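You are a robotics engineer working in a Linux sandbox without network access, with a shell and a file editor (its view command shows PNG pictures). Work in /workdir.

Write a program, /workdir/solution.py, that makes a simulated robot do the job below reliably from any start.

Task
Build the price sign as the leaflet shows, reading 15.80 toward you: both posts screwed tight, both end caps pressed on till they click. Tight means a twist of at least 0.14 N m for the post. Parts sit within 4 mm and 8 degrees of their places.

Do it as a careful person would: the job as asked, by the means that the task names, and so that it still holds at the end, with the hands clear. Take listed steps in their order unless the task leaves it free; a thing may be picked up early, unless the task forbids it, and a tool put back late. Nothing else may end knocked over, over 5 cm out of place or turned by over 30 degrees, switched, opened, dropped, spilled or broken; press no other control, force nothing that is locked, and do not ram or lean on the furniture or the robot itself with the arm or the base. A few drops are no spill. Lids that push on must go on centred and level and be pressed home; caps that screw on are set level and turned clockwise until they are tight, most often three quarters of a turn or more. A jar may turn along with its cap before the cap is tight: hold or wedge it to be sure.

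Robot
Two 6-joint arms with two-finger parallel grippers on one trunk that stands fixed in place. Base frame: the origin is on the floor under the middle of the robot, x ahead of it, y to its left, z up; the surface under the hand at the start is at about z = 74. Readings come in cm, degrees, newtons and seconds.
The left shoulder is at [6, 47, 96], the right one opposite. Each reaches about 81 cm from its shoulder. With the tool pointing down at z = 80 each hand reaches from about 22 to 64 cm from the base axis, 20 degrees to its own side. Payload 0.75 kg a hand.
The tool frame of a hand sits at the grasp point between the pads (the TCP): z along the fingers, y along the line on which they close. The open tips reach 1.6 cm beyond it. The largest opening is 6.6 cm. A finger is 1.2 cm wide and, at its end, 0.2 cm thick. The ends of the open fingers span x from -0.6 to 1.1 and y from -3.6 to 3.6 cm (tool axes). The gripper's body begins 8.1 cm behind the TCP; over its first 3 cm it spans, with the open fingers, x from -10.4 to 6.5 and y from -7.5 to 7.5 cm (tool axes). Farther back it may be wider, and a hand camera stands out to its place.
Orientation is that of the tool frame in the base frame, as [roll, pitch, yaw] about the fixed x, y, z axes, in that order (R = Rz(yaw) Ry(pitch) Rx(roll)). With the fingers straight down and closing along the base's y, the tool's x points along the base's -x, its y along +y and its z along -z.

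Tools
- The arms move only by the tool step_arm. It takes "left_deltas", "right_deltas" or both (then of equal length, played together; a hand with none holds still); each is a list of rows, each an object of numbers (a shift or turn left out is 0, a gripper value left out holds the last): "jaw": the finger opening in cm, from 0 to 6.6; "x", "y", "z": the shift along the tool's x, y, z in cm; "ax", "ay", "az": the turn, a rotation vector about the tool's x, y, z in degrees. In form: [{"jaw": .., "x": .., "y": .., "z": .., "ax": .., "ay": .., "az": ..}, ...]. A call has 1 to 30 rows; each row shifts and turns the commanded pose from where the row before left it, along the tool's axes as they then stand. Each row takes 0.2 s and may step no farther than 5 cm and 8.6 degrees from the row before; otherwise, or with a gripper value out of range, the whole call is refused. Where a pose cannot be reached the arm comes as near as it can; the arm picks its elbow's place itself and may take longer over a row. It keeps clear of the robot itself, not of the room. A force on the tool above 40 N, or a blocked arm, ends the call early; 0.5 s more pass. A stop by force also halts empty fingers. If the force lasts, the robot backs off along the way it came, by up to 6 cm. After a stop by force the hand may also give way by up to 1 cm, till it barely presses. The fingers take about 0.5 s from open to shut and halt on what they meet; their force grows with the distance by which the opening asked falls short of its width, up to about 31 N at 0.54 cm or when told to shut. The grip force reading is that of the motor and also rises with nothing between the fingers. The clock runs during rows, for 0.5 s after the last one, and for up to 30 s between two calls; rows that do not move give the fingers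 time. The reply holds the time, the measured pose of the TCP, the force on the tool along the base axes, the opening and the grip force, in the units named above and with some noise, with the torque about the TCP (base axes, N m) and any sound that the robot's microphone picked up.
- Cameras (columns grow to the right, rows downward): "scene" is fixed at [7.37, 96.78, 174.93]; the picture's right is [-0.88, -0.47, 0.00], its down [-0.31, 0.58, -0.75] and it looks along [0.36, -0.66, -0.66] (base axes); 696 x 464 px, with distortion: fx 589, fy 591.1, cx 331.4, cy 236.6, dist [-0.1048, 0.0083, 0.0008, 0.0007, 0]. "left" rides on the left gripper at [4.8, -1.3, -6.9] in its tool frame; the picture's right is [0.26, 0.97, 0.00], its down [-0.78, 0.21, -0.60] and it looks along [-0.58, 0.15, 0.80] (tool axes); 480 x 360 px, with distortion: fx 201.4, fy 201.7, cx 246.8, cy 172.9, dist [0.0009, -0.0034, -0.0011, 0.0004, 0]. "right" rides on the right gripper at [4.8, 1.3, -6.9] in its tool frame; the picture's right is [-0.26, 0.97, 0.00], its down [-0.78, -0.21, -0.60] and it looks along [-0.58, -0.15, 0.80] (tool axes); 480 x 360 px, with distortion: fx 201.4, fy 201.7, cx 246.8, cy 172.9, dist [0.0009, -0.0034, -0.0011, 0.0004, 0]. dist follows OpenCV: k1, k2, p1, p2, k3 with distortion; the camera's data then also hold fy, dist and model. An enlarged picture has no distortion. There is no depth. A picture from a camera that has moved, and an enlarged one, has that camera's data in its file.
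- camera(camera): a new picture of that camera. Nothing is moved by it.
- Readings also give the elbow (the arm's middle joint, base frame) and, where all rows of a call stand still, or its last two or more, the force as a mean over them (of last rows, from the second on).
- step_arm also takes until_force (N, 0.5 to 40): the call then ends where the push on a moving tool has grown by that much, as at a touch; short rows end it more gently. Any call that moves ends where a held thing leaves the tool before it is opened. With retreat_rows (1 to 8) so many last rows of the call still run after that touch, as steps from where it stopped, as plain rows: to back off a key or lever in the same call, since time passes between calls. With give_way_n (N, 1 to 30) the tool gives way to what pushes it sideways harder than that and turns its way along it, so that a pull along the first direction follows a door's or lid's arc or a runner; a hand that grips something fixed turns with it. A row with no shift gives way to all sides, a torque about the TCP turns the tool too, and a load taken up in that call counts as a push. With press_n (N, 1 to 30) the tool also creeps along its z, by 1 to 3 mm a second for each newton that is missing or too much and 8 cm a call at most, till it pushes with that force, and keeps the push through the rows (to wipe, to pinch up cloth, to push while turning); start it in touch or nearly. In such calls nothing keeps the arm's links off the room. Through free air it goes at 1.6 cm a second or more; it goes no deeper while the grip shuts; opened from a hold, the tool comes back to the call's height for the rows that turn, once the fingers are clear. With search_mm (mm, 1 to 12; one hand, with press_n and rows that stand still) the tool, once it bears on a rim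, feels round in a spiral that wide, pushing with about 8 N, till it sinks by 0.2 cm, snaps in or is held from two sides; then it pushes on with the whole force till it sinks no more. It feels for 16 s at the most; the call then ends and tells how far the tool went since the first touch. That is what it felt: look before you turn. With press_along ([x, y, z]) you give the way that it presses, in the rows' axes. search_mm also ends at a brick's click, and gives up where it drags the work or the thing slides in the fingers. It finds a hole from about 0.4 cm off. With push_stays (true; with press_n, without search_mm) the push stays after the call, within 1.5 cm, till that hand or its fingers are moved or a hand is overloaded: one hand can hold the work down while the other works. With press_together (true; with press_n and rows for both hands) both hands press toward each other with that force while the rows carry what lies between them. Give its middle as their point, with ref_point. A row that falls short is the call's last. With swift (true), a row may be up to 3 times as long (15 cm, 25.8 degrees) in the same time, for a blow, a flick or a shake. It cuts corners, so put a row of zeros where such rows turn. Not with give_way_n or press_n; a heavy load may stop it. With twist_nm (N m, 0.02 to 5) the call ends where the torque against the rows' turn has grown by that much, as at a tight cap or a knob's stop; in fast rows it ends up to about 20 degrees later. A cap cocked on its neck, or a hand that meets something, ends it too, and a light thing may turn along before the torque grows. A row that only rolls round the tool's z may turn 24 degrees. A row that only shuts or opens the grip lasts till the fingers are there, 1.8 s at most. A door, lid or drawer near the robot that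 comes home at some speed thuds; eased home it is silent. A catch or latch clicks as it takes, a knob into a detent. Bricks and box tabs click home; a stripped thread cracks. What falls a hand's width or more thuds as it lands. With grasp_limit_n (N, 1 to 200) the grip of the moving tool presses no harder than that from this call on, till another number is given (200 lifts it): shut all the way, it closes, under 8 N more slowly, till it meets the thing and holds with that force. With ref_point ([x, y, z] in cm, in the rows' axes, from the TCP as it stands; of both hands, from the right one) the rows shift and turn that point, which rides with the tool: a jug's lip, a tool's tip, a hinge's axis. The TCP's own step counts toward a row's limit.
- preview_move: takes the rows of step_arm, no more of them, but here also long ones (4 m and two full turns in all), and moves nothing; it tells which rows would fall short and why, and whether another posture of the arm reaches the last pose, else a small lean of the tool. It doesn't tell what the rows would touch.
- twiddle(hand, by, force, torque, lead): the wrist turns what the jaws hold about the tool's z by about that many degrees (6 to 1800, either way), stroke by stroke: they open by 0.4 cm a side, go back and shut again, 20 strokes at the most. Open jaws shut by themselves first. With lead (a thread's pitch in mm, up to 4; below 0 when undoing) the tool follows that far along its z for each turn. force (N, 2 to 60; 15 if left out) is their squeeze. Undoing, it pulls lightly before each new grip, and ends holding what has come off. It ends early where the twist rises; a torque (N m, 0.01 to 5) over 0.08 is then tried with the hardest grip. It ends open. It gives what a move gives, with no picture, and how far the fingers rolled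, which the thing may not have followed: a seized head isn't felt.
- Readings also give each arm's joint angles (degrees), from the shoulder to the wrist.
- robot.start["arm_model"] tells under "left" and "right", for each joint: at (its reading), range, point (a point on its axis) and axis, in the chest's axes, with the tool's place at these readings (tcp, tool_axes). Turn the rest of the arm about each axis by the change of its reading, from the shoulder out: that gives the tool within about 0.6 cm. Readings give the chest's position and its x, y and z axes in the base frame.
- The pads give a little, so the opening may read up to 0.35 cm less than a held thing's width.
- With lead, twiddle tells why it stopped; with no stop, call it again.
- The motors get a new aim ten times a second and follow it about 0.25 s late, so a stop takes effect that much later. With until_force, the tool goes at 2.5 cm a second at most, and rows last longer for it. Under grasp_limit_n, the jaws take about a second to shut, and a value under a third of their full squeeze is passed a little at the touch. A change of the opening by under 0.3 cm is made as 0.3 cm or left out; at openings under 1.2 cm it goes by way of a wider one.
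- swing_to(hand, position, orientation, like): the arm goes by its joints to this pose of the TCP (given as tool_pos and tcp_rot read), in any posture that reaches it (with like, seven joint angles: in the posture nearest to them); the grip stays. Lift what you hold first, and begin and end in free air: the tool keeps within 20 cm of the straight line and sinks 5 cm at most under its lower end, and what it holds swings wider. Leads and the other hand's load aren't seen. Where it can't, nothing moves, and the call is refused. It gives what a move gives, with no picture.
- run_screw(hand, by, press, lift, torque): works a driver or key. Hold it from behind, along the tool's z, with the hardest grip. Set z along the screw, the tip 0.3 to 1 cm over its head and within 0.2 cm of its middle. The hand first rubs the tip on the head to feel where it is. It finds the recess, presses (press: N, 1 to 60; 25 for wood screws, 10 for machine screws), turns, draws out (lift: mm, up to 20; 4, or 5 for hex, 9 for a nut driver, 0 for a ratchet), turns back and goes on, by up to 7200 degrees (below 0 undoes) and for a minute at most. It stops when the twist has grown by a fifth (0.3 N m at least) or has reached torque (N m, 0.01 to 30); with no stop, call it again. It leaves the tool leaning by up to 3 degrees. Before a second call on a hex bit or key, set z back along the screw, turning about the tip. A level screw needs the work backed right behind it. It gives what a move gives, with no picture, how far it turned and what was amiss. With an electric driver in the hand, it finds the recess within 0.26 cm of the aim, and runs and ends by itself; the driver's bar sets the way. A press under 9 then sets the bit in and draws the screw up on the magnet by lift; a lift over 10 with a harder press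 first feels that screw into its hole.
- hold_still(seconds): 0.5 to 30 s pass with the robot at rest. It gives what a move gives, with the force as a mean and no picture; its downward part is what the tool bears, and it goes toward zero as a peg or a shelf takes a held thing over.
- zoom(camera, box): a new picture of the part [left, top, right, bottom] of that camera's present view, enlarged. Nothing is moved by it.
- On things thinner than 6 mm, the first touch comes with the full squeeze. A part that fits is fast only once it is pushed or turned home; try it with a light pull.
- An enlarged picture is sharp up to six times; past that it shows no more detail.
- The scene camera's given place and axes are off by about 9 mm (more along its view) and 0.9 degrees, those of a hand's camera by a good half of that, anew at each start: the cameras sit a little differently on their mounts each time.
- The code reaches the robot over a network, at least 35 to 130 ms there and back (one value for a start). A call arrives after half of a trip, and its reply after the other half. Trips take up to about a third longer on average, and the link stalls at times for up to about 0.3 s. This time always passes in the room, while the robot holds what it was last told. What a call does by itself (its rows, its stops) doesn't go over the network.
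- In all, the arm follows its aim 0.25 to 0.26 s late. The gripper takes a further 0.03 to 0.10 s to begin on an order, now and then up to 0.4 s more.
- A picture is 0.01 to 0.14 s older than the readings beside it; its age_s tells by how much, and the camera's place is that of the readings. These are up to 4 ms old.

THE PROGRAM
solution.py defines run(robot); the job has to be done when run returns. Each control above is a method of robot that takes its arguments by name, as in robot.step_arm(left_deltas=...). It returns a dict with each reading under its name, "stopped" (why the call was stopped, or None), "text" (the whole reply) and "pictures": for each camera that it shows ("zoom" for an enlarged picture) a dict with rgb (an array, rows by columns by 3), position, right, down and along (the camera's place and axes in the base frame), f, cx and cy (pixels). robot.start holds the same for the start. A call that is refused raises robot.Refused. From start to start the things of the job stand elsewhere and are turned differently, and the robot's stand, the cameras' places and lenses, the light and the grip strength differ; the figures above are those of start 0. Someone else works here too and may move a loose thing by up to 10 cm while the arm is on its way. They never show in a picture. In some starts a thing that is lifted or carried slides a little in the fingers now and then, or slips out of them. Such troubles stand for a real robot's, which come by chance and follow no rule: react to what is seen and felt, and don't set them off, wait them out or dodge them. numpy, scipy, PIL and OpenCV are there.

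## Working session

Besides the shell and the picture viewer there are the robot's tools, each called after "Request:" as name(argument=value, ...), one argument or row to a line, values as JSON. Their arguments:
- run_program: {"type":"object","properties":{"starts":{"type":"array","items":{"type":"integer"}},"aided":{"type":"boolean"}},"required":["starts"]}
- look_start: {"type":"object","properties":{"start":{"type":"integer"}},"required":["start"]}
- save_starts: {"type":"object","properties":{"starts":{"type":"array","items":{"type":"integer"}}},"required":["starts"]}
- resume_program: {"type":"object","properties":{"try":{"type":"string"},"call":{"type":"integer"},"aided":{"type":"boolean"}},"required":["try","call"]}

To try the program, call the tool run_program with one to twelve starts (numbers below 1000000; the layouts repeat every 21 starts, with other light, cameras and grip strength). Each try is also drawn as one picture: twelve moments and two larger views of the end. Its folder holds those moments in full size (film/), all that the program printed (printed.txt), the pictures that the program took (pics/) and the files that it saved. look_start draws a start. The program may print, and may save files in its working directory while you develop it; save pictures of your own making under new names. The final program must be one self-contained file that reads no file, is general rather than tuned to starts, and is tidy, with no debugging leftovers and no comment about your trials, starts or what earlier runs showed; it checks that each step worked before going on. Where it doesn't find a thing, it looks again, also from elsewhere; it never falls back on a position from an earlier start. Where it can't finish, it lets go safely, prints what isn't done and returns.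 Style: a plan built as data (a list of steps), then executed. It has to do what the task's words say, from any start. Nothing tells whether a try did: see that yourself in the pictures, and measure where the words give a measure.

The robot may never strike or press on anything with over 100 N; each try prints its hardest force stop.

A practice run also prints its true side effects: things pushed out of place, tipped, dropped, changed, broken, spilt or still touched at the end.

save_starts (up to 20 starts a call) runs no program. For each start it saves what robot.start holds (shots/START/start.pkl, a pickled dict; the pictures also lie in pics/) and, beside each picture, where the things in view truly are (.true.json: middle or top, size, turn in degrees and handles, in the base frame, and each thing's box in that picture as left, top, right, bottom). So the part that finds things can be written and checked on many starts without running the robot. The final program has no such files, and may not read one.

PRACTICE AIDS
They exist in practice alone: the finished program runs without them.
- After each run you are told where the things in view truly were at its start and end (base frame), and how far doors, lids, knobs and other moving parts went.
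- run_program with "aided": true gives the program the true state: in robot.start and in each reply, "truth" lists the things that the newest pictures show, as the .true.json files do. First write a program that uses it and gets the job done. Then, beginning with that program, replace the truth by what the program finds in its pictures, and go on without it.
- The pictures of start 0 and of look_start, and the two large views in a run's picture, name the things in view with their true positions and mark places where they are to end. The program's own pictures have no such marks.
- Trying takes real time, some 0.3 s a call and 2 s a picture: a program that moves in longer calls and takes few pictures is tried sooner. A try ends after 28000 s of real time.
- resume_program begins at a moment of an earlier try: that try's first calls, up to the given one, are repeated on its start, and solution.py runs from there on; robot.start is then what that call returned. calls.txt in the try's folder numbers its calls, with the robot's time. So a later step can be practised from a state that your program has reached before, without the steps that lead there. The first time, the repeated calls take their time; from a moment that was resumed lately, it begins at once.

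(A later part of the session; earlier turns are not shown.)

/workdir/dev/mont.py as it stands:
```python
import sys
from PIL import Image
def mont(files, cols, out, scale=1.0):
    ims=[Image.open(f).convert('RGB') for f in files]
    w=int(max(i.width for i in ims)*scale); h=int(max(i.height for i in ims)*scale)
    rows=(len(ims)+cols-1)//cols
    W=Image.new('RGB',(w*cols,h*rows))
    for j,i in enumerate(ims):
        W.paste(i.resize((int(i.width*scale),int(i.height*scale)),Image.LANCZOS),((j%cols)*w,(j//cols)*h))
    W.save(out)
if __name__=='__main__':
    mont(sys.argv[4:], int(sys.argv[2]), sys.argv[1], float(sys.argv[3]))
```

```bash
cd /workdir; cat src/e_vision.py; cat dev/drive.py; cat dev/dbg.py; cat dev/top.py; cat dev/t_find.py
```

```text
from d_belief import *
# ---------------------------------------------------------------- fitting models to pictures

LIGHT = ('white', 'printed')


def likeness(colour, c):
    """How much colours, given against the table's, look like a part's: from 0 to 1."""
    r, g, b = c[..., 0], c[..., 1], c[..., 2]
    top = np.maximum(np.maximum(r, g), b) + 0.02
    if colour == 'red':
        return soft((r - np.maximum(g, b)) / top, 0.22, 0.45)
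    if colour == 'yellow':
        return soft((np.minimum(r, g) - b) / top, 0.2, 0.4) * soft(g / top, 0.45, 0.6)
    vivid = 1 - np.minimum(np.minimum(r, g), b) / top
    plain = np.maximum(1 - soft(vivid, 0.3, 0.5), 1 - soft(top, 0.15, 0.25))
    if colour == 'glossy black':  # it mirrors the colours beside it
        return np.maximum(plain * (1 - soft(top, 0.42, 0.62)), 1 - soft(top, 0.35, 0.55))
    if colour == 'black':
        return plain * (1 - soft(top, 0.42, 0.62))
    if colour == 'grey':
        return plain * (1 - soft(top, 0.65, 0.85))
    return plain


def table_colour(rgb):
    c = rgb[::4, ::4].reshape(-1, 3).astype(np.float32)
    c = c[c.min(1) > 0.6 * c.max(1)]
    if len(c) < 50:
        return np.full(3, 170.0, np.float32)
    light = c.sum(1)
    return np.median(c[light >= 0.8 * np.percentile(light, 90)], axis=0)


class View:
    """A picture without distortion, its colours against the table's, and the node of its camera."""

    def __init__(self, colours, f, centre, camera, blind=None):
        self.raw, self.f, self.centre, self.camera = colours, f, np.asarray(centre), camera
        self.colours = cv2.GaussianBlur(colours, (0, 0), 0.7)
        self.h, self.w = colours.shape[:2]
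        self.blind = np.zeros((self.h, self.w), np.uint8) if blind is None else blind

    def scaled(self, k):
        if k >= 1:
            return self
        small, blind = (cv2.resize(m, None, fx=k, fy=k, interpolation=cv2.INTER_AREA) for m in (self.raw, self.blind))
        return View(small, self.f * k, (self.centre + 0.5) * k - 0.5, self.camera, blind)

    def project(self, P):
        C = apply(inv(self.camera.world), P)
        return self.f * C[..., :2] / np.maximum(C[..., 2:], 0.3) + self.centre, C[..., 2]

    def rays(self, uv):
        d = (np.asarray(uv, float) - self.centre) / self.f
        return np.concatenate([d, np.ones(d.shape[:-1] + (1,))], -1) @ self.camera.world[:3, :3].T

    def on_level(self, uv, z):
        d, c = self.rays(uv), self.camera.at
        return c + d * (z - c[2]) / np.minimum(d[..., 2:], -1e-3)

    def sample(self, uv):
        uv = uv.astype(np.float32)
        return cv2.remap(self.colours, uv[..., 0], uv[..., 1], cv2.INTER_LINEAR, borderMode=cv2.BORDER_REPLICATE)

    def open_at(self, uv, margin=3):
        ok = (uv > margin).all(-1) & (uv[..., 0] < self.w - 1 - margin) & (uv[..., 1] < self.h - 1 - margin)
        ij = np.where(ok[..., None], uv, 0).round().astype(int)
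        return ok & (self.blind[ij[..., 1], ij[..., 0]] == 0)

    def shows(self, body):
        uv, z = self.project(apply(body.world, body.shape.box))
        return z.max() > 1 and (uv.max(0) > 0).all() and (uv.min(0) < (self.w, self.h)).all()

    def paint(self, mask, shape, T, grow=0.0, origin=(0, 0)):
        """Fills a body's silhouette, grown by so many cm, into a mask."""
        for hull in shape.hulls:
            uv, z = self.project(apply(T, hull))
            if z.max() > 0.3:
                outline = cv2.convexHull(((uv - origin).clip(-2e4, 2e4) * 8).astype(np.int32))
                cv2.fillConvexPoly(mask, outline, 255, cv2.LINE_8, 3)
                if grow:
                    cv2.polylines(mask, [outline], True, 255, int(2 * grow * self.f / max(z.mean(), 6)) + 2, cv2.LINE_8, 3)
        return mask

    def colour_map(self, colour):
        if colour == 'printed':
            grey = self.colours.min(2)
            paper = cv2.morphologyEx(grey, cv2.MORPH_CLOSE, np.ones((int(self.f / 45) | 1,) * 2))
            ink = soft(1 - grey / (paper + 0.01), 0.07, 0.14) * soft(paper, 0.5, 0.7)
            return cv2.morphologyEx(ink, cv2.MORPH_CLOSE, cv2.getStructuringElement(cv2.MORPH_ELLIPSE, (int(self.f / 13) | 1,) * 2))
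        m = likeness(colour, self.colours)
        return m * (1 - soft(self.colours.mean(2), 0.6, 0.95)) if colour == 'metal' else m


class Edges:
    """The points of a body's edges that a view should show, about gap pixels apart."""

    def __init__(self, view, body, others, gap=4.0, most=300):
        self.view, self.body = view, body
        W, eye = body.world, view.camera.at
        S = body.shape.seen_from(apply(inv(W), eye))
        P = apply(W, S[:, :3])
        uv, z = view.project(P)
        tangent, outward = (view.project(P + 0.02 * S[:, k:k + 3] @ W[:3, :3].T)[0] - uv for k in (3, 6))
        n = unit(tangent[:, ::-1] * (1, -1))
        n *= np.sign((outward * n).sum(1) + 1e-9)[:, None]
        keep = np.flatnonzero(view.open_at(uv) & (z > 1.5) & (np.linalg.norm(tangent, axis=1) * z / view.f > 0.004))
        cells = np.c_[np.floor(uv[keep] / gap), np.round(n[keep] * 1.2), S[keep, 9]] @ (1, 1e3, 1e6, 1e7, 1e8)
        keep = keep[np.unique(cells, return_index=True)[1]]
        keep = keep[::len(keep) // (3 * most) + 1]
        free, nearest, alike = np.ones(len(keep), bool), np.full(len(keep), np.inf), np.zeros(len(keep), bool)
        beside = view.rays(uv[keep] + 2.5 * n[keep]) * z[keep, None]
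        for other in {body, *others} if len(keep) else ():
            back = inv(other.world)
            rays = np.vstack([P[keep] - eye, beside]) @ back[:3, :3].T
            direct, past = other.shape.first_hit(apply(back, eye), rays, 0.015).reshape(2, -1)
            free &= (direct > 1) & ((other is body) | (past > 1 - 0.3 / z[keep]))
            alike[past < nearest] = other.shape.colour == body.shape.colour
            nearest = np.minimum(nearest, past)
        stride = free.sum() // most + 1
        keep, self.outer = keep[free][::stride], ((S[keep, 9] > 0) & ~alike)[free][::stride]
        self.local, self.uv, self.n, self.depth = S[keep, :3], uv[keep], n[keep], z[keep]

    def peaks(self, reach):
        """The best few edges in the picture along each normal: their offsets in pixels, and their weights."""
        view, colour, outer = self.view, self.body.shape.colour, self.outer[:, None]
        uv = self.uv[:, None] + np.arange(-reach - 3, reach + 4)[:, None] * self.n[:, None]
        lines = [view.sample(uv + k * (self.n[:, None, ::-1] * (-1, 1))) for k in (-1.5, 0, 1.5)]
        c = sum(lines) / 3
        step = np.linalg.norm(c[:, 4:-2] - c[:, 2:-4], axis=2)
        across = np.linalg.norm((lines[2] - lines[0])[:, 3:-3], axis=2) * 2 / 3
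        strength = step / np.sqrt(3) / (0.25 + c[:, 3:-3].mean(2))
        like = likeness(colour if colour in ('red', 'yellow') else 'plain', c)
        if colour == 'glossy black':
            like = np.maximum(like, likeness(colour, c))
        within, without = like[:, :-6], like[:, 6:]
        if colour in ('metal', *LIGHT):
            fits = within * np.where(outer, 1.0, 0.5 * without)
        elif colour in ('black', 'glossy black', 'grey'):
            darker = soft(c[:, 6:].max(2) / (c[:, :-6].max(2) + 0.01), 0.95, 1.3)
            fits = within * np.where(outer, darker, 0.4 * without * (1 - soft(c[:, 6:].max(2), 0.65, 0.85)))
        else:
            fits = within * np.where(outer, 1 - 0.85 * without, 0.5 * without)
        good = (fits * soft(step / (across + 1e-3), 1.0, 2.5) * view.open_at(uv[:, 3:-3], 1)
                * soft(strength, 0.02, 0.1 if colour in ('metal', *LIGHT) else 0.16))
        a, b, c = strength[:, :-2], strength[:, 1:-1], strength[:, 2:]
        weight = np.where((b > a) & (b >= c), good[:, 1:-1], 0)
        where = (np.arange(1 - reach, reach) + 0.5 * (a - c) / np.minimum(a - 2 * b + c, -1e-6)).clip(-reach, reach)
        best = np.argsort(-weight * (1 - 0.3 * np.abs(where) / reach), axis=1)[:, :4]
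        return np.take_along_axis(where, best, 1), np.take_along_axis(weight, best, 1)

    def rates(self, n):
        """How far the points have moved along directions n, and how that changes with a twist of the body."""
        view = self.view
        P = apply(self.body.world, self.local)
        uv, z = view.project(P)
        g = np.c_[n * view.f, -(n * (uv - view.centre)).sum(1)] / z[:, None] @ view.camera.world[:3, :3].T
        return ((uv - self.uv) * n).sum(1), np.c_[g, np.cross(P, g)]

    def agreement(self):
        """The share of the outline that lies on an edge in the picture; None where too little of it shows."""
        if self.outer.sum() < 8:
            return None
        where, weight = self.peaks(4)
        close = np.abs(where) < 1.2 + 0.03 * self.view.f / self.depth[:, None]
        share = np.minimum(2 * (weight * close).max(1), 1)[self.outer].mean()
        return float(share ** 0.6 if self.body.shape.colour == 'metal' else share)  # metal mirrors what is beside it


def rough_alignment(belief, view, bodies, others):
    """Searches the likeliest errors for the best overlay; returns them and the pixels they may still be off by."""
    sets = [e for e in (Edges(view, body, others, 5.0, 100) for body in bodies) if e.outer.sum() > 3]
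    if not sets:
        return np.zeros(len(belief.cov)), 4.0
    eye = belief.rates(view.camera)
    J = np.concatenate([np.stack([e.rates(np.tile(d, (len(e.n), 1)))[1][e.outer] for d in np.eye(2)], 1)
                        @ (belief.rates(e.body) - eye) for e in sets])
    values, vectors = np.linalg.eigh(belief.cov)
    root = vectors * np.sqrt(values.clip(0))
    _, sizes, modes = np.linalg.svd(J.reshape(-1, len(root)) @ root, full_matrices=False)
    sizes, modes = sizes[:6] / np.sqrt(len(J)), root @ modes[:6].T
    if sizes[0] < 2.5:
        return np.zeros(len(root)), max(3.5 * sizes[0], 4.0)
    step = 2.5
    while np.prod(2 * np.round(3 * sizes / step) + 1) > 5000:
        step *= 1.15
    ticks = [np.arange(-n, n + 1) * step / (size + 1e-9) for size, n in zip(sizes, np.round(3 * sizes / step))]
    grid = np.array(list(itertools.product(*ticks)))
    k, moves, start = min(1.0, 2.0 / step), J @ modes, 0
    small, score = view.scaled(k), np.zeros(len(grid))
    seen = cv2.erode((small.blind == 0).astype(np.uint8), np.ones((3, 3)))
    for colour, group in itertools.groupby(sets, lambda e: e.body.shape.colour):
        uv, n = np.concatenate([np.stack([e.uv, e.n])[:, e.outer] for e in group], 1)
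        at = ((uv + 0.5 + np.einsum('pdm,gm->gpd', moves[start:start + len(uv)], grid)) * k - 0.5).astype(np.float32)
        m = cv2.GaussianBlur(6 * small.raw.min(2) if colour in LIGHT else small.colour_map(colour), (0, 0), 1.0)
        gx, gy = (cv2.remap(cv2.Sobel(m, cv2.CV_32F, 1 - a, a) * seen / 2, at, None, cv2.INTER_LINEAR) for a in (0, 1))
        rise, along = n[:, 0] * gx + n[:, 1] * gy, np.abs(n[:, 0] * gy - n[:, 1] * gx)
        score += np.clip(np.abs(rise) - 3 * along if colour in LIGHT else -rise - along, 0, 0.8).sum(1)
        start += len(uv)
    return modes @ grid[np.argmax((score + 0.01) * np.exp(-0.015 * (grid ** 2).sum(1)))], 2.2 * step


def fit(belief, view, bodies, others, search=True):
    """Corrects the belief so that the bodies lie on the picture's edges; returns how well each of them does."""
    x, reach = rough_alignment(belief, view, bodies, others) if search else (np.zeros(len(belief.cov)), 4.0)
    belief.correct(x)
    reaches = [reach]
    while reaches[-1] > 4.5 or len(reaches) < 2:
        reaches.append(max(reaches[-1] / 2, 4))
    for reach in reaches:
        small = view.scaled(9 / reach)
        reach = int(min(reach, 9) + 0.5)
        sets = [e for e in (Edges(small, body, others) for body in bodies) if len(e.uv) > 3]
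        found = [e.peaks(reach) for e in sets]
        eye = belief.rates(view.camera)
        links = [belief.rates(e.body) - eye for e in sets]
        for width in np.geomspace(reach / 2, max(reach / 5, 0.8), 4):
            A, b = np.zeros_like(belief.cov), np.zeros(len(x))
            for e, (where, weight), D in zip(sets, found, links):
                now, J = e.rates(e.n)
                gap = where - now[:, None]
                w = weight * np.exp(-0.5 * (gap / width) ** 2)
                total = w.sum(1)
                miss = (w * gap).sum(1) / (total + 1e-9)
                noise = 0.2 + 0.4 * width ** 2 + (0.025 * small.f / e.depth) ** 2
                w = total / (total + 0.3) * np.where(e.outer, 1.0, 0.5) / noise / (1 + len(now) / 30)
                A += D.T @ (J.T @ (J * w[:, None])) @ D
                b += D.T @ (J.T @ (w * miss))
            cov = np.linalg.solve(np.eye(len(x)) + belief.cov @ A, belief.cov)
            step = cov @ (b + A @ x) - x
            belief.correct(step)
            x = x + step
    belief.cov = (cov + cov.T) / 2
    marks = {body: Edges(view, body, others).agreement() for body in bodies}
    return {body: mark for body, mark in marks.items() if mark is not None}
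from dbg import *
from k_job import *
import glob, traceback, builtins
from layouts import layout
NAMES={'frame':'sign frame','rail':'top rail','post':'post','cap':'end cap','base':'sign base','card':'offer card'}
def compare(c,robot):
    """belief against the truth seen so far"""
    out=[]
    for t in c.things:
        key=NAMES.get(t.name.split()[-1]) if t.name!='card stand' else None
        L=[u for u in robot.truth if u['name']==key]
        if L:
            u=min(L,key=lambda u:np.linalg.norm(u['centre'][:2]-t.middle[:2]))
            out.append('%s(%.0f,%.0f h%.0f up%.1f) d%.1f y%.0f'%(t.name,*t.middle[:2],heading(t.world) if t.shape is not POST else np.degrees(np.arctan2(t.world[1,2],t.world[0,2])),t.world[2,2],np.linalg.norm(u['centre'][:2]-t.middle[:2]),u['yaw']))
    log('   cmp','; '.join(out),'MISSING' if c.missing else '',[m.name for m in c.missing] or '')
def drive(robot,state=None,until=99,trace=False,hook=None):
    robot=Spy(robot); instrument(Cell); t0=time.time()
    if trace: trace_moves()
    if state: c=load_state(glob.glob('/workdir/runs/%s*/%s.pkl'%state)[0],robot)
    else: c=Builder(robot); c.k=0
    try:
        for step in c.plan()[c.k:until]:
            log('##',c.k,step.title,'call',robot.n,'cpu %.0f'%time.process_time(),'wall %.0f'%(time.time()-t0))
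            if not c.attempt(step): log('!! GAVE UP'); print('GAVE UP',step.title); break
            c.k+=1; save_state(c,f's{c.k}')
            if c.k in(1,4) and robot.start.get('truth'):
                robot.camera(camera='scene'); compare(c,robot)
            if hook: hook(c)
        c.attempt(Step('let go and stand clear', c.stand_clear), 4, search=False)
        robot.camera(camera='scene')
        for t in robot.truth: log(t['name'],t['centre'],t['yaw'],t['tilt'],t['foot_top_z'])
    except Exception: log('!! CRASH',traceback.format_exc()[-900:]); print('CRASH'); save_state(c,'exit')
    log('## end','call',robot.n,'cpu %.0f'%time.process_time(),'wall %.0f'%(time.time()-t0))
    return c
"""development helpers: logging, overlays, truth"""
import sys, pickle, os, time
sys.path.insert(0,'/workdir/src')
from g_cell import *
from PIL import Image
np.set_printoptions(precision=2,suppress=True,linewidth=200)
LOG=[None]
def log(*a):
    if LOG[0] is None: LOG[0]=open('log.txt','a')
    print(*a,file=LOG[0],flush=True)
def overlay(view, bodies, others=None, k=2, gain=190):
    img=np.clip((view.raw.clip(0)**0.75)*gain,0,255).astype(np.uint8)
    img=cv2.resize(img,None,fx=k,fy=k,interpolation=cv2.INTER_CUBIC)
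    if view.blind.any():
        cs,_=cv2.findContours(cv2.resize(view.blind,None,fx=k,fy=k,interpolation=cv2.INTER_NEAREST),cv2.RETR_LIST,cv2.CHAIN_APPROX_SIMPLE)
        cv2.drawContours(img,cs,-1,(90,90,255),1)
    bodies=[b for b in bodies if view.shows(b)]
    for b in bodies:
        p=Edges(view,b,bodies if others is None else others,gap=5,most=2000)
        for uv,o in zip(p.uv,p.outer):
            x,y=(uv+0.5)*k-0.5
            cv2.circle(img,(int(round(x*8)),int(round(y*8))),8,(0,255,0) if o else (0,255,255),-1,cv2.LINE_AA,3)
    return img
def sheet(imgs, cols, out='/tmp/m.png', scale=1):
    h=max(i.shape[0] for i in imgs); w=max(i.shape[1] for i in imgs); rows=(len(imgs)+cols-1)//cols
    W=np.zeros((h*rows,w*cols,3),np.uint8)
    for j,i in enumerate(imgs): W[(j//cols)*h:(j//cols)*h+i.shape[0],(j%cols)*w:(j%cols)*w+i.shape[1]]=i
    if scale!=1: W=cv2.resize(W,None,fx=scale,fy=scale,interpolation=cv2.INTER_AREA)
    Image.fromarray(W).save(out)
class Spy:
    """wraps the robot: counts calls, keeps the last reply"""
    def __init__(s,robot): s.robot=robot; s.start=robot.start; s.Refused=robot.Refused; s.n=0; s.last=robot.start; s.truth={}
    def __getattr__(s,name):
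        f=getattr(s.robot,name)
        def g(**kw):
            s.n+=1; r=f(**kw); s.last=r
            if r.get('truth'): s.truth=r['truth']
            if r.get('stopped') or name in ('twiddle',) or 'press_n' in kw or 'heard' in r.get('text','') or 'click' in r.get('text','') or 'thud' in r.get('text','') or r.get('sound'):
                log(f'  [{s.n} {name}]', {k:v for k,v in kw.items() if 'deltas' not in k}, (r.get('stopped') or '')[:90], '|', [l for l in r['text'].split('\n') if not l.startswith(('left','right','chest','stopped'))])
            return r
        return g
NV=[0]
def instrument(cls):
    old=cls.take_in
    def take_in(self,view):
        t=time.time(); marks=old(self,view); NV[0]+=1
        os.makedirs('v',exist_ok=True)
        Image.fromarray(overlay(view,self.things,k=1)).save(f'v/{NV[0]:03d}.jpg',quality=90)
        log(f'  v{NV[0]:03d} [{self.robot.n}] {view.camera.name} f{view.f:.0f} %.1fs'%(time.time()-t),' '.join(f'{b.name}:{m:.2f}' for b,m in marks.items() if m<0.75 or b.parent in [a.tool for a in self.arms]),'(%d)'%len(marks))
        return marks
    cls.take_in=take_in

import builtins; builtins.log=log
def save_state(c,name):
    r=c.robot; n=r.n; c.robot=None
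    for a in c.arms: a.robot=None
    import io
    class P(pickle.Pickler):
        def persistent_id(self,o): return SHARED.get(id(o))
    with open(f'{name}.pkl','wb') as f: P(f).dump((n,c))
    c.robot=r
    for a in c.arms: a.robot=r
    log(f'== saved {name} at call {n}')
def shared():
    import h_grasps as H
    d={k:v for k,v in vars(H).items() if isinstance(v,H.Shape)}; d.update({'K'+k:v for k,v in H.KINDS.items()}); return d
class _S(dict):
    def get(s,i):
        if not s: s.update({id(v):k for k,v in shared().items()})
        return dict.get(s,i)
SHARED=_S()
def load_state(path,robot=None):
    d=shared()
    class U(pickle.Unpickler):
        def persistent_load(self,k): return d[k]
    n,c=U(open(path,'rb')).load(); c.robot=robot
    for a in c.arms: a.robot=robot
    if robot is not None: robot.n=n
    return c
def trace_moves():
    old=Arm.nudge
    def nudge(s,T,*a):
        b=s.tool.at-T[:3,3]; old(s,T,*a); log(f'     nudge [{s.robot.n}]',b,'->',s.tool.at-T[:3,3],'%.1f deg'%apart(T,s.tool.world)[1],'F',s.force)
    Arm.nudge=nudge
    og=Arm.glide
    def glide(s,T,*a):
        og(s,T,*a); log(f'     glide [{s.robot.n}]',s.tool.at-T[:3,3],'%.1f deg'%apart(T,s.tool.world)[1],'F',s.force)
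    Arm.glide=glide
"""top-down plan of a belief"""
from drive import *
def top(c,extra=(),k=5,box=(15,90,-55,60)):
    x0,x1,y0,y1=box; im=np.full(((x1-x0)*k,(y1-y0)*k,3),235,np.uint8)
    def px(P): return np.c_[(y1-P[:,1])*k,(x1-P[:,0])*k].astype(np.int32)
    col={'red':(200,40,40),'black':(30,30,30),'metal':(130,140,170),'yellow':(230,200,0),'grey':(150,150,150),'white':(255,255,255),'printed':(190,210,190)}
    for b in sorted(c.things,key=lambda b:b.middle[2]):
        for h in b.shape.hulls: cv2.fillConvexPoly(im,cv2.convexHull(px(apply(b.world,h))),col[b.shape.colour])
    for P,cl in extra:
        for p in px(P): cv2.circle(im,tuple(map(int,p)),1,cl,-1)
    for x in range(20,x1,10):
        for y in range(-50,y1,10): cv2.circle(im,tuple(map(int,px(np.array([[x,y]]))[0])),1,(0,0,255),-1)
    return im
def state(run,n=None):
    fs=sorted(glob.glob('/workdir/runs/%s/s*.pkl'%run),key=lambda f:int(os.path.basename(f)[1:-4]))
    c=load_state(fs[-1] if n is None else glob.glob('/workdir/runs/%s/s%d.pkl'%(run,n))[0])
    if not hasattr(c,'rests'): c.rests={a:FOLDED[2] for a in c.arms}
    return c
if __name__=='__main__':
    sheet([top(state(r)) for r in sys.argv[1:]],2)
from t_plan import *
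from i_find import *
import builtins
class FakeZoom:
    def __init__(s,n):
        d=pickle.load(open(f'/workdir/runs/033_start{n}/data.pkl','rb')); s.start=dict(d['start']); s.start.update({k:v for k,v in d['parked'].items() if k.startswith(('left','right'))})
        s.n=0; s.lens=d['start']['pictures']['scene']; s.compose(d['full'],d['zooms'])
    def compose(s,F,zooms):
        s.full=F; k=3.5; h,w=F['rgb'].shape[:2]
        s.K=np.array([[F['f']*k,0,(F['cx']+.5)*k-.5],[0,F['f']*k,(F['cy']+.5)*k-.5],[0,0,1]]); big=cv2.resize(F['rgb'],None,fx=k,fy=k,interpolation=cv2.INTER_CUBIC).astype(np.float32); ref=big.copy()
        for z in zooms:
            H=s.K@np.linalg.inv(np.array([[z['f'],0,z['cx']],[0,z['f'],z['cy']],[0,0,1]])); size=big.shape[1::-1]
            im=cv2.warpPerspective(z['rgb'].astype(np.float32),H,size,flags=cv2.INTER_CUBIC); m=cv2.erode(cv2.warpPerspective(np.ones((h,w),np.uint8),H,size),np.ones((9,9)))>0
            qs=np.linspace(0,100,21)
            for ch in range(3): big[...,ch][m]=np.interp(im[...,ch][m],np.percentile(im[...,ch][m],qs)+qs*1e-4,np.percentile(ref[...,ch][m],qs))
        s.big=big.clip(0,255).astype(np.uint8)
    def zoom(s,camera,box):
        if box[2]-box[0]>690: return {'pictures':{'zoom':s.full}}
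        p=s.lens; K=np.array([[p['f'],0,p['cx']],[0,p.get('fy',p['f']),p['cy']],[0,0,1]]); D=np.array(p['dist']); h,w=p['rgb'].shape[:2]
        c=cv2.undistortPoints(np.array([[[(box[0]+box[2])/2,(box[1]+box[3])/2]]]),K,D)[0,0]; f=min(p['f']*w/(box[2]-box[0])*0.95,s.K[0,0])
        K2=np.array([[f,0,w/2-f*c[0]],[0,f,h/2-f*c[1]],[0,0,1]])
        return {'pictures':{'zoom':dict(rgb=cv2.warpPerspective(s.big,K2@np.linalg.inv(s.K),(w,h),flags=cv2.INTER_CUBIC),f=f,cx=K2[0,2],cy=K2[1,2])}}
def put_at(a,q,jaw=6.6):
    T=a.chain.tool(q); a.read({a.side+'_tcp_rot':Rotation.from_matrix(T[:3,:3]).as_euler('xyz',degrees=True),a.side+'_tool_pos':T[:3,3],a.side+'_joint angles':np.insert(q,2,0),a.side+'_gripper_width':jaw,a.side+'_ft_force':[0,0,0]})
ALL=[21,22,23,24,25,28,29,32,33,36,37,38]
def errors(c,L):
    card=np.array(L['offer card'][0]['centre']); b=card+[-4,30,0]; out=[]
    T={'base':[(b,-90)],'rack':[(b+[-5,30,0],-90)],'card stand':[(card,-90)]}
    for k,n in(('frame','sign frame'),('rail','top rail'),('post','post'),('cap','end cap')): T[k]=[(np.array(t['centre']),t['yaw']) for t in L[n]]
    off=c.base.middle[:2]-b[:2] if c.base in c.things else 0
    for t in c.everything:
        t.name=t.name.replace('left ','').replace('right ','')
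        if t.name in T:
            if t in c.missing: out.append('-'+t.name); continue
            p,y=min(T[t.name],key=lambda e:np.linalg.norm(e[0][:2]-t.middle[:2])); d=np.linalg.norm(t.middle[:2]-p[:2]-off)
            h=np.degrees(np.arctan2(t.world[1,2],t.world[0,2])) if t.name=='post' else heading(t.world); m={'rail':180,'cap':1e-3}.get(t.name,360); a=(h-y+m/2)%m-m/2
            up=angle(t.world[:3,2],Z)
            if d>1.5 or abs(a)>5 or abs(up-(90 if t.name=='post' else 0))>5: out.append('%s WRONG %.1fcm %.0fdeg up%.0f'%(t.name,d,a,up))
    return out
if __name__=='__main__':
  ims=[]
  for n in list(map(int,sys.argv[1:])) or ALL:
    lines=[]; builtins.log=lambda *a: lines.append(' '.join(map(str,a)))
    r=FakeZoom(n); c=Surveyor(r); [put_at(a,PARK) for a in c.arms]; t=time.time(); c.search(c.scene)
    print(n,'%.0fs'%(time.time()-t),errors(c,layout(n%21)),'leaflet' if c.leaflet in c.missing else '')
    if os.environ.get('V'): print('\n'.join(lines))
    im=overlay(c.picture(c.scene),c.things,k=1); cv2.putText(im,str(n),(5,30),0,1,(0,255,0),2); ims.append(im)
  sheet(ims[:6],2)
```

```bash
cd /workdir; head -30 runs/047_start249/log.txt | cut -c1-260; ls runs/047_start249/v | wc -l; rm -f /tmp/m.png; python3 dev/mont.py /tmp/m.png 2 1 runs/047_start249/v/001.jpg runs/047_start249/v/068.jpg runs/047_start250/v/001.jpg
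```

```text
## 0 find the large things call 0 cpu 1 wall 0
  v001 [7] scene f551 0.0s  (0)
   examine rack scene [51.87 45.46 76.14] -90.0 1.0 [0.95 0.94]
   examine base scene [ 20.34 -28.52  74.74] -90.0 1.0 [0.42 0.39 0.42 0.42 0.43 0.43]
   examine base scene [11.39 52.89 74.68] -180.0 1.0 [0.65 0.44 0.5  0.63 0.45 0.47 0.71 0.65 0.65 0.63]
   examine leaflet scene [78.97 53.43 87.44] -85.0 1.0 [0.98 0.27 0.19 0.98 0.18 0.13 0.22 0.11 0.94 0.94]
   examine frame scene [ 29.92 -11.54  79.31] -98.0 1.0 [0.97 0.8  0.48 0.94 0.96 0.75 0.49 0.6  1.   0.97]
   examine rail scene [ 54.65 -19.39  75.31] 90.0 1.0 [1.   0.78 0.54 0.64 0.64 0.62 0.79 0.99]
   examine card stand scene [ 59.83 -14.15  74.93] -90.0 1.0 [0.77 0.28 0.21 0.44 0.77 0.22 0.77 0.55 0.77 0.77]
   examine left post scene [23.1  -8.25 75.29] -50.0 0.0 [0.43 0.56 0.44 0.44 0.45 0.49 0.56 0.42 0.54 0.58]
   examine left post scene [ 24.65 -17.3   75.43] 44.0 0.0 [0.43 0.44 0.51 0.19 0.21 0.43 0.55]
   examine left post scene [ 23.28 -22.56  75.21] 87.0 0.0 [0.42 0.54 0.43 0.42 0.54]
   examine left post scene [64.24 31.86 75.25] 106.0 -0.0 [0.83 0.82 0.87 0.85 1.  ]
   examine right post scene [23.1  -8.24 75.28] -50.0 0.0 [0.43 0.55 0.46 0.44 0.45 0.49 0.55 0.42 0.55 0.59]
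   examine right post scene [ 24.65 -17.3   75.43] 44.0 0.0 [0.44 0.44 0.51 0.21 0.23 0.44 0.54]
   examine right post scene [ 23.29 -22.47  75.2 ] 89.0 0.0 [0.41 0.55 0.43 0.42 0.55]
   examine right post scene [23.04 -4.9  75.33] -60.0 0.0 [0.53 0.54 0.6  0.11 0.44 0.21 0.52 0.56]
   examine right post scene [16.91 59.36 75.24] 177.0 0.0 [0.57 0.44 0.33 0.4  0.47 0.57]
   examine left cap scene [48.03 -4.57 75.06] 45.0 1.0 [1.   1.   1.   1.   0.3  0.48 0.53 0.53 1.   1.  ]
   examine right cap scene [ 23.51 -14.65  75.09] 88.0 -0.0 [0.28 0.24 0.19 0.25 0.14 0.06 0.12 0.08 0.23 0.27]
   examine right cap scene [ 23.47 -11.98  75.11] 89.0 -0.0 [0.06 0.14 0.26 0.08 0.22 0.09 0.09 0.16 0.24 0.26]
   examine right cap scene [23.42 -6.44 75.11] 92.0 0.0 [0.27 0.27 0.17 0.07 0.1  0.08 0.14 0.14 0.22 0.29]
   examine right cap scene [ 23.53 -18.95  75.08] 105.0 -0.0 [0.22 0.27 0.08 0.24 0.24]
== saved s1 at call 28
   cmp frame(30,-12 h-98 up1.0) d0.9 y-98; rail(55,-20 h90 up1.0) d1.1 y-91; card(60,-14 h-90 up1.0) d1.2 y-90; left post(64,32 h104 up-0.0) d30.7 y-51; left cap(48,-5 h45 up1.0) d1.0 y160 MISSING ['right post', 'right cap']
## 1 calibrate the left arm call 29 cpu 16 wall 69
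   DOUBT 0.5766617914222281 0.6582329044289349
  v002 [38] left f197 2.2s base:0.00 frame:0.37 rail:0.23 tile "3":0.63 tile "8":0.70 tile "9":0.74 tile ".":0.63 left post:0.00 stud:0.07 stud:0.07 (16)
  v003 [45] left f197 0.5s left post:0.00 spigot:0.00 (12)
  v004 [50] left f197 0.1s  (2)
91
```

View /tmp/m.png

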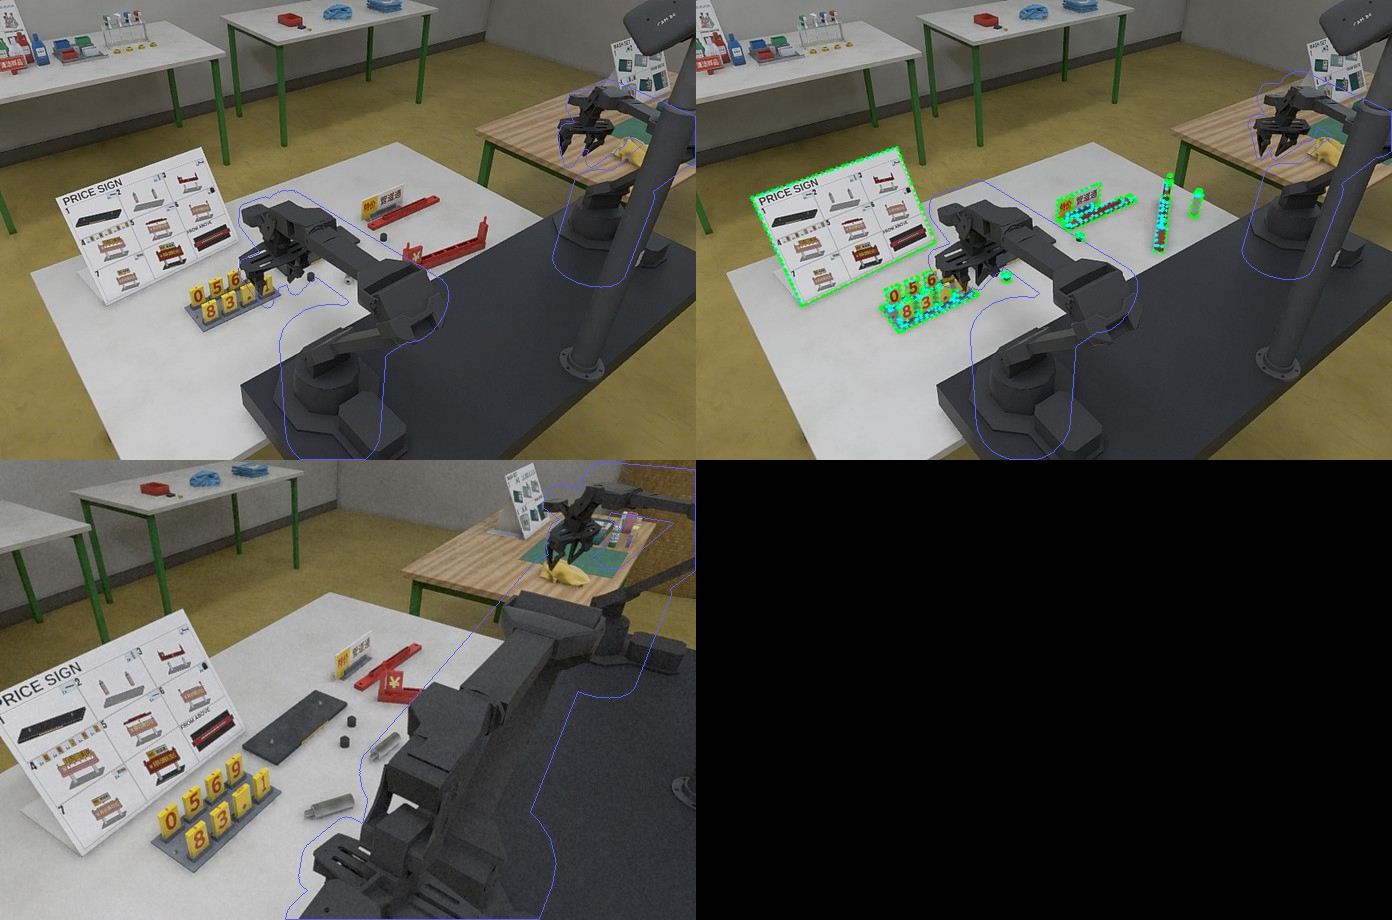

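```bash
cd /workdir; grep -n "TRUNK" src/*.py; sed -n 95,172p src/b_shapes.py; cat src/c_kinematics.py
```

```text
src/c_kinematics.py:15:TRUNK = Shape('black', [slab(30, 40, TABLE, 150, -5)], step=5)
src/g_cell.py:88:        self.trunk = Node('trunk', shape=TRUNK)
        flat = (np.linalg.norm(np.maximum(d[..., :2], 0), axis=2) + np.minimum(d[..., :2].max(2), 0) - self.solids[:, 6])
        d = np.stack([flat, d[..., 2]])
        return (np.linalg.norm(np.maximum(d, 0), axis=0) + np.minimum(d.max(0), 0)).min(1)

    def first_hit(self, c, D, shrink=0.0):
        """For rays c + t D: the least t at which they meet the body."""
        D = np.where(np.abs(D) < 1e-9, 1e-9, D)
        a, b = (self.low - c) / D, (self.high - c) / D
        near = np.minimum(a, b).max(1) < np.maximum(a, b).min(1)
        out, D = np.full(len(D), np.inf), D[near]
        if not len(D):
            return out
        normals = self.planes[..., :3].reshape(-1, 3)
        rate = (D @ normals.T + 1e-12).reshape(len(D), -1, 6)
        t = (self.planes[..., 3] - shrink - self.planes[..., :3] @ c) / rate
        spans = [(np.where(rate < 0, t, -np.inf).max(2), np.where(rate > 0, t, np.inf).min(2))]
        for x, y, z0, z1, r in self.rods:
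            o = c[:2] - (x, y)
            A, B = (D[:, :2] ** 2).sum(1), D[:, :2] @ o
            s = np.sqrt(np.maximum(B * B - A * (o @ o - (r - 2 * shrink) ** 2), 0))
            a, b = (z0 + shrink - c[2]) / D[:, 2], (z1 - shrink - c[2]) / D[:, 2]
            spans.append((np.maximum((-B - s) / A, np.minimum(a, b))[:, None],
                          np.minimum((-B + s) / A, np.maximum(a, b))[:, None]))
        enter, leave = (np.hstack(ends) for ends in zip(*spans))
        out[near] = np.where((enter < leave) & (enter > 0), enter, np.inf).min(1)
        return out

    def seen_from(self, c):
        """The edge points that face a camera at c: place, tangent, outward direction, whether on the outline."""
        E = self.edges
        to = unit(c - E[:, :3])
        f1, f2 = (to * E[:, 6:9]).sum(1), (to * E[:, 9:12]).sum(1)
        outline = (np.minimum(f1, f2) < 0) & (E[:, 12] == 0)
        out = [np.c_[E[:, :6], E[:, 6:9] + E[:, 9:12], outline][(np.maximum(f1, f2) > 0.05) | (E[:, 12] == 1)]]
        for x, y, profile in self.lathes:
            far, bearing = np.hypot(c[0] - x, c[1] - y) + 1e-6, np.arctan2(c[1] - y, c[0] - x)
            for (z0, r0), (z1, r1) in zip(profile, profile[1:]):
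                k = (r0 + (r1 - r0) / (z1 - z0) * (c[2] - z0)) / far if z1 - z0 > 0.15 else 1
                for a in (bearing + np.arccos(k), bearing - np.arccos(k)) if abs(k) < 1 else ():
                    u = np.array([np.cos(a), np.sin(a), 0])
                    p0, p1 = (x, y, z0) + r0 * u, (x, y, z1) + r1 * u
                    n = max(2, int((z1 - z0) / 0.12))
                    places = p0 + (np.arange(n)[:, None] + 0.5) / n * (p1 - p0)
                    out.append(np.c_[places, np.tile(np.r_[unit(p1 - p0), u, 1], (n, 1))])
        return np.vstack(out)


# A part's own axes: x along the reading direction, z up, the origin in the middle of its underside.
STUD_X, PIN_X = 9.0, 13.7
BASE_TOP, POST_TOP, BEAM_TOP, POCKET_TOP, UPRIGHT_TOP, RAIL_TOP = 1.4, 8.0, 2.2, 3.6, 8.5, 1.4
RACK_SLOTS = [(x, y) for y in (-3.5, 3.5) for x in (-8.1, -2.7, 2.7, 8.1)]
SLOT_X = [-6.45 + 4.3 * i for i in range(5)]
RACK_TOP, STAND_TOP = 0.5, 0.4
STUDS = np.array([(s * STUD_X, 0, BASE_TOP) for s in (-1, 1)])

BASE = Shape('black', [slab(27, 10, 0, 0.25, taper=-0.25), slab(27, 10, 0.25, 1.15), slab(27, 10, 1.15, BASE_TOP, taper=0.25)])
STUD = Shape('metal', lathes=[(0, 0, [(0, 0.4), (0.95, 0.4), (1.1, 0.28)])], step=0.1)
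SPIGOT = Shape('metal', lathes=[(0, 0, [(POST_TOP, 0.6), (9.3, 0.6), (9.6, 0.4)])])
POST = Shape('metal', lathes=[(0, 0, [(0, 1.25), (POST_TOP, 1.25), *SPIGOT.lathes[0][2]])], holes=[(0, 0, 0, 0.45, -1)])
CAP = Shape('glossy black', lathes=[(0, 0, [(0, 1.1), (1.8, 1.1), (2.2, 0.65)])], step=0.12)
TILE = Shape('yellow', [slab(3.6, 1.0, 0, 6.2)])
CARD = Shape('white', [slab(18, 0.5, 0, 7.5)])
FLASH = Shape('yellow', [slab(6, 0.04, 0, 7.5, -6, -0.26)])
STAND = Shape('grey', [slab(15, 3.6, 0, STAND_TOP)] + [slab(11, 0.6, STAND_TOP, 2.0, y=s * 0.65) for s in (-1, 1)])
RACK = Shape('grey', [slab(23.2, 10.8, 0, RACK_TOP)]
             + [b for x, y in RACK_SLOTS for b in pocket(3.8, 1.2, 0.25, RACK_TOP, 1.7, x, y)],
             bulk=[slab(23.2, 10.8, 0, RACK_TOP)] + [slab(20.6, 1.7, 0, 1.7, y=y) for y in (-3.5, 3.5)], step=0.3)
FRAME = Shape('red', [slab(29, 2.8, 0, BEAM_TOP), slab(4.0, 1.0, BEAM_TOP, 8.35, -10.8)]
              + [slab(1.3, 2.4, BEAM_TOP, UPRIGHT_TOP, s * PIN_X) for s in (-1, 1)]
              + [slab(21.5, 0.22, BEAM_TOP, POCKET_TOP, SLOT_X[2], s * 0.74) for s in (-1, 1)]
              + [slab(0.55, 1.26, BEAM_TOP, POCKET_TOP, x + 2.15) for x in SLOT_X[:4]]
              + [slab(0.2, 1.26, BEAM_TOP, POCKET_TOP, SLOT_X[2] + s * 10.65) for s in (-1, 1)],
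              lathes=[(s * PIN_X, 0, [(UPRIGHT_TOP, 0.4), (10.7, 0.4), (11.1, 0.22)]) for s in (-1, 1)])
RAIL = Shape('red', [slab(29.4, 2.8, 0, RAIL_TOP)] + pocket(18.25, 0.7, 0.25, RAIL_TOP, 2.8),
             holes=[(s * PIN_X, 0, RAIL_TOP, 0.47, 1) for s in (-1, 1)])
LEAFLET = Shape('printed', [((-21, 21, 0, 0.4, 0), (-21, 21, 15.1, 15.5, 26.3))], step=0.5,
                bulk=[slab(42, 19 - y, 0, (y + 1.5) * 1.74, y=(19 + y) / 2) for y in np.arange(0, 15, 1.5)])
EASEL = Shape('grey', [((-21, 21, 0, 19, 0), (-21, 21, 15.1, 15.5, 26.3))], step=5)
from b_shapes import *
# ---------------------------------------------------------------- the arms' kinematics and bulk

UPPER_ARM, FOREARM, HAND = np.array([5.955, 0, 30.0]), 30.0, 19.98
LEAST, MOST = np.array([-120, -80, 20, -150, 12, -170]), np.array([120, 68, 155, 150, 122, 170])
DOWN = turn(Y, 180)
TIP = np.array([0.3, 0, 1.6])
OPEN = 6.6
# Sections of a finger: x from and to, inner and outer face beyond half the opening, z.
FINGER = np.array([(-2.2, 2.0, 0.7, 2.8, -7.3), (-2.85, 2.9, 0.6, 2.75, -5.2), (-2.36, 1.92, 0.47, 2.5, -3.7),
                   (-1.8, 1.68, 0.37, 2.1, -2.6), (-0.93, 1.25, 0.2, 1.13, -0.6), (-0.18, 0.8, 0.0, 0.15, 1.6)])
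PALM = Shape('black', [slab(5.2, 15.2, -9.9, -7.3, 0.3), slab(5.3, 4.8, -20, -9.9, -0.6), slab(7.8, 4.8, -13.8, -9.7, -7.8)])
LIMB = Shape('black', lathes=[(0, 0, [(-3, 4.2), (32, 4.2)])], step=2)
PEDESTAL = Shape('black', lathes=[(0, 0, [(-22, 9), (3, 9)])], step=2)
TRUNK = Shape('black', [slab(30, 40, TABLE, 150, -5)], step=5)


def finger_shape(side, sections):
    rows = [(x0, x1, *sorted((side * a, side * b)), z) for x0, x1, a, b, z in sections]
    return Shape('black', list(zip(rows, rows[1:])), step=0.08)


def finger_points(heights, across):
    """Points on both fingers: x, y with the jaws shut, z, and the side to which they open."""
    points = []
    for z in heights:
        x0, x1, inner, outer = (np.interp(z, FINGER[:, 4], FINGER[:, k]) for k in range(4))
        points += [(x, side * u, z, side) for side in (-1, 1) for u in (inner, outer) for x in np.linspace(x0, x1, across(z))]
    return points


def roomy_hand():
    """Spheres (x, y, z, radius, side) that cover the gripper, with a margin that grows away from the tips."""
    spheres = [(x, y, -8.6, 2.0) for x in (-1, 1.6) for y in np.linspace(-6.3, 6.3, 7)]
    spheres += [(5.2, 0, -8.2, 2.6), (-1.3, 0, -11.5, 3.8), (-5.5, 0, -12, 2.8), (-9.3, -0.9, -11.7, 2.8),
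                (-9.3, 0.9, -11.7, 2.8), (0, 0, -15, 3.8)]
    fingers = finger_points((1.6, 1.0, 0.3, -0.5, -1.4, -2.3, -3.2, -4.2, -5.2, -6.4), lambda z: 2 if z > 0 else 3)
    return np.array([(*sphere, 0) for sphere in spheres] + [(x, y, z, 0.12 + 0.05 * (1.6 - z), side) for x, y, z, side in fingers])


def exact_hand(sign):
    """The same for points right on the gripper's surface; sign tells the left one from the right one."""
    camera = Shape('black', [slab(2.3, 2.4, -9.4, -6.9, 5.35, -1.3 * sign)])
    fingers = finger_points(np.arange(1.6, -7.3, -0.8), lambda z: 2 if z > 0 else 4)
    palm = [*PALM.skin, *camera.skin, *np.linspace((0.3, -7, -7.3), (0.3, 7, -7.3), 11)]
    return np.array([(*p, 0, 0) for p in palm] + [(x, y, z, 0, side) for x, y, z, side in fingers])


ROOMY_HAND = roomy_hand()


def hand_spheres(jaw, hand=ROOMY_HAND):
    """A hand's spheres (x, y, z, radius) at an opening, or at each of an array of them."""
    return hand[:, :4] + np.multiply.outer(np.divide(jaw, 2), hand[:, 4:] * (0, 1, 0, 0))


class Chain:
    """The joints of one arm. Angles and poses may be arrays of them."""

    def __init__(self, side):
        self.sign = 1 if side == 'left' else -1
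        self.shoulder = np.array([6.0, 47.0 * self.sign, 96.0])
        self.sense = np.array([-self.sign, 1, 1, -self.sign, 1, -self.sign])

    def frames(self, q):
        """The poses of the upper arm, the forearm, the wrist and the tool."""
        a = np.moveaxis(q * self.sense, -1, 0)
        upper = pose(self.shoulder) @ turn(Z, a[0]) @ turn(Y, a[1])
        fore = upper @ pose(UPPER_ARM) @ turn(Y, a[2])
        wrist = fore @ pose(FOREARM * Z) @ turn(Z, a[3]) @ turn(Y, a[4])
        return upper, fore, wrist, wrist @ pose(HAND * Z) @ turn(Z, a[5])

    def tool(self, q):
        return self.frames(q)[3]

    def screws(self, q):
        """The tool's twist in the base frame for each degree of each joint."""
        upper, fore, wrist, _ = self.frames(q)
        axes = np.array([Z, upper[:3, 1], upper[:3, 1], fore[:3, 2], wrist[:3, 1], wrist[:3, 2]]) * self.sense[:, None]
        points = np.array([upper[:3, 3]] * 2 + [fore[:3, 3]] + [wrist[:3, 3]] * 3)
        return np.radians(np.c_[np.cross(points, axes), axes].T)

    def loads(self, q):
        """Roughly the torques, in N m, with which gravity turns the joints."""
        upper, fore, hand = (np.sin(np.radians(a)) for a in (q[..., 1] + 11, q[..., 1] + q[..., 2], self.pitch(q)))
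        out = np.zeros(np.shape(q))
        out[..., 2] = 4.3 * fore + 0.9 * hand
        out[..., 1] = 7.3 * upper + out[..., 2]
        out[..., 4] = 0.9 * hand
        return out

    @staticmethod
    def pitch(q):
        return q[..., 1] + q[..., 2] + q[..., 4] * np.cos(np.radians(q[..., 3]))

    def solve(self, T):
        """The joint angles for a pose of the tool; not a number where it is too far."""
        w = T[..., :3, 3] - HAND * T[..., :3, 2] - self.shoulder
        upper, lean = np.linalg.norm(UPPER_ARM), np.arctan2(UPPER_ARM[0], UPPER_ARM[2])
        c = ((w ** 2).sum(-1) - upper ** 2 - FOREARM ** 2) / (2 * upper * FOREARM)
        bend = np.arccos(np.where(np.abs(c) <= 1, c, np.nan))
        rise = np.arctan2(np.hypot(w[..., 0], w[..., 1]), w[..., 2])
        a = np.degrees([np.arctan2(w[..., 1], w[..., 0]),
                        rise - np.arctan2(FOREARM * np.sin(bend), upper + FOREARM * np.cos(bend)) - lean, bend + lean])
        M = turn(Y, -a[1] - a[2]) @ turn(Z, -a[0]) @ T
        b = np.degrees([np.arctan2(M[..., 1, 2], M[..., 0, 2]), np.arccos(np.clip(M[..., 2, 2], -1, 1)),
                        np.arctan2(M[..., 2, 1], -M[..., 2, 0])])
        return np.stack([*a, *b], -1) * self.sense


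def joint_room(q):
    """How far the nearest joint is from the end of its working range; negative beyond it."""
    return np.nan_to_num(np.minimum(q - LEAST, MOST - q).min(-1), nan=-99.0)
```

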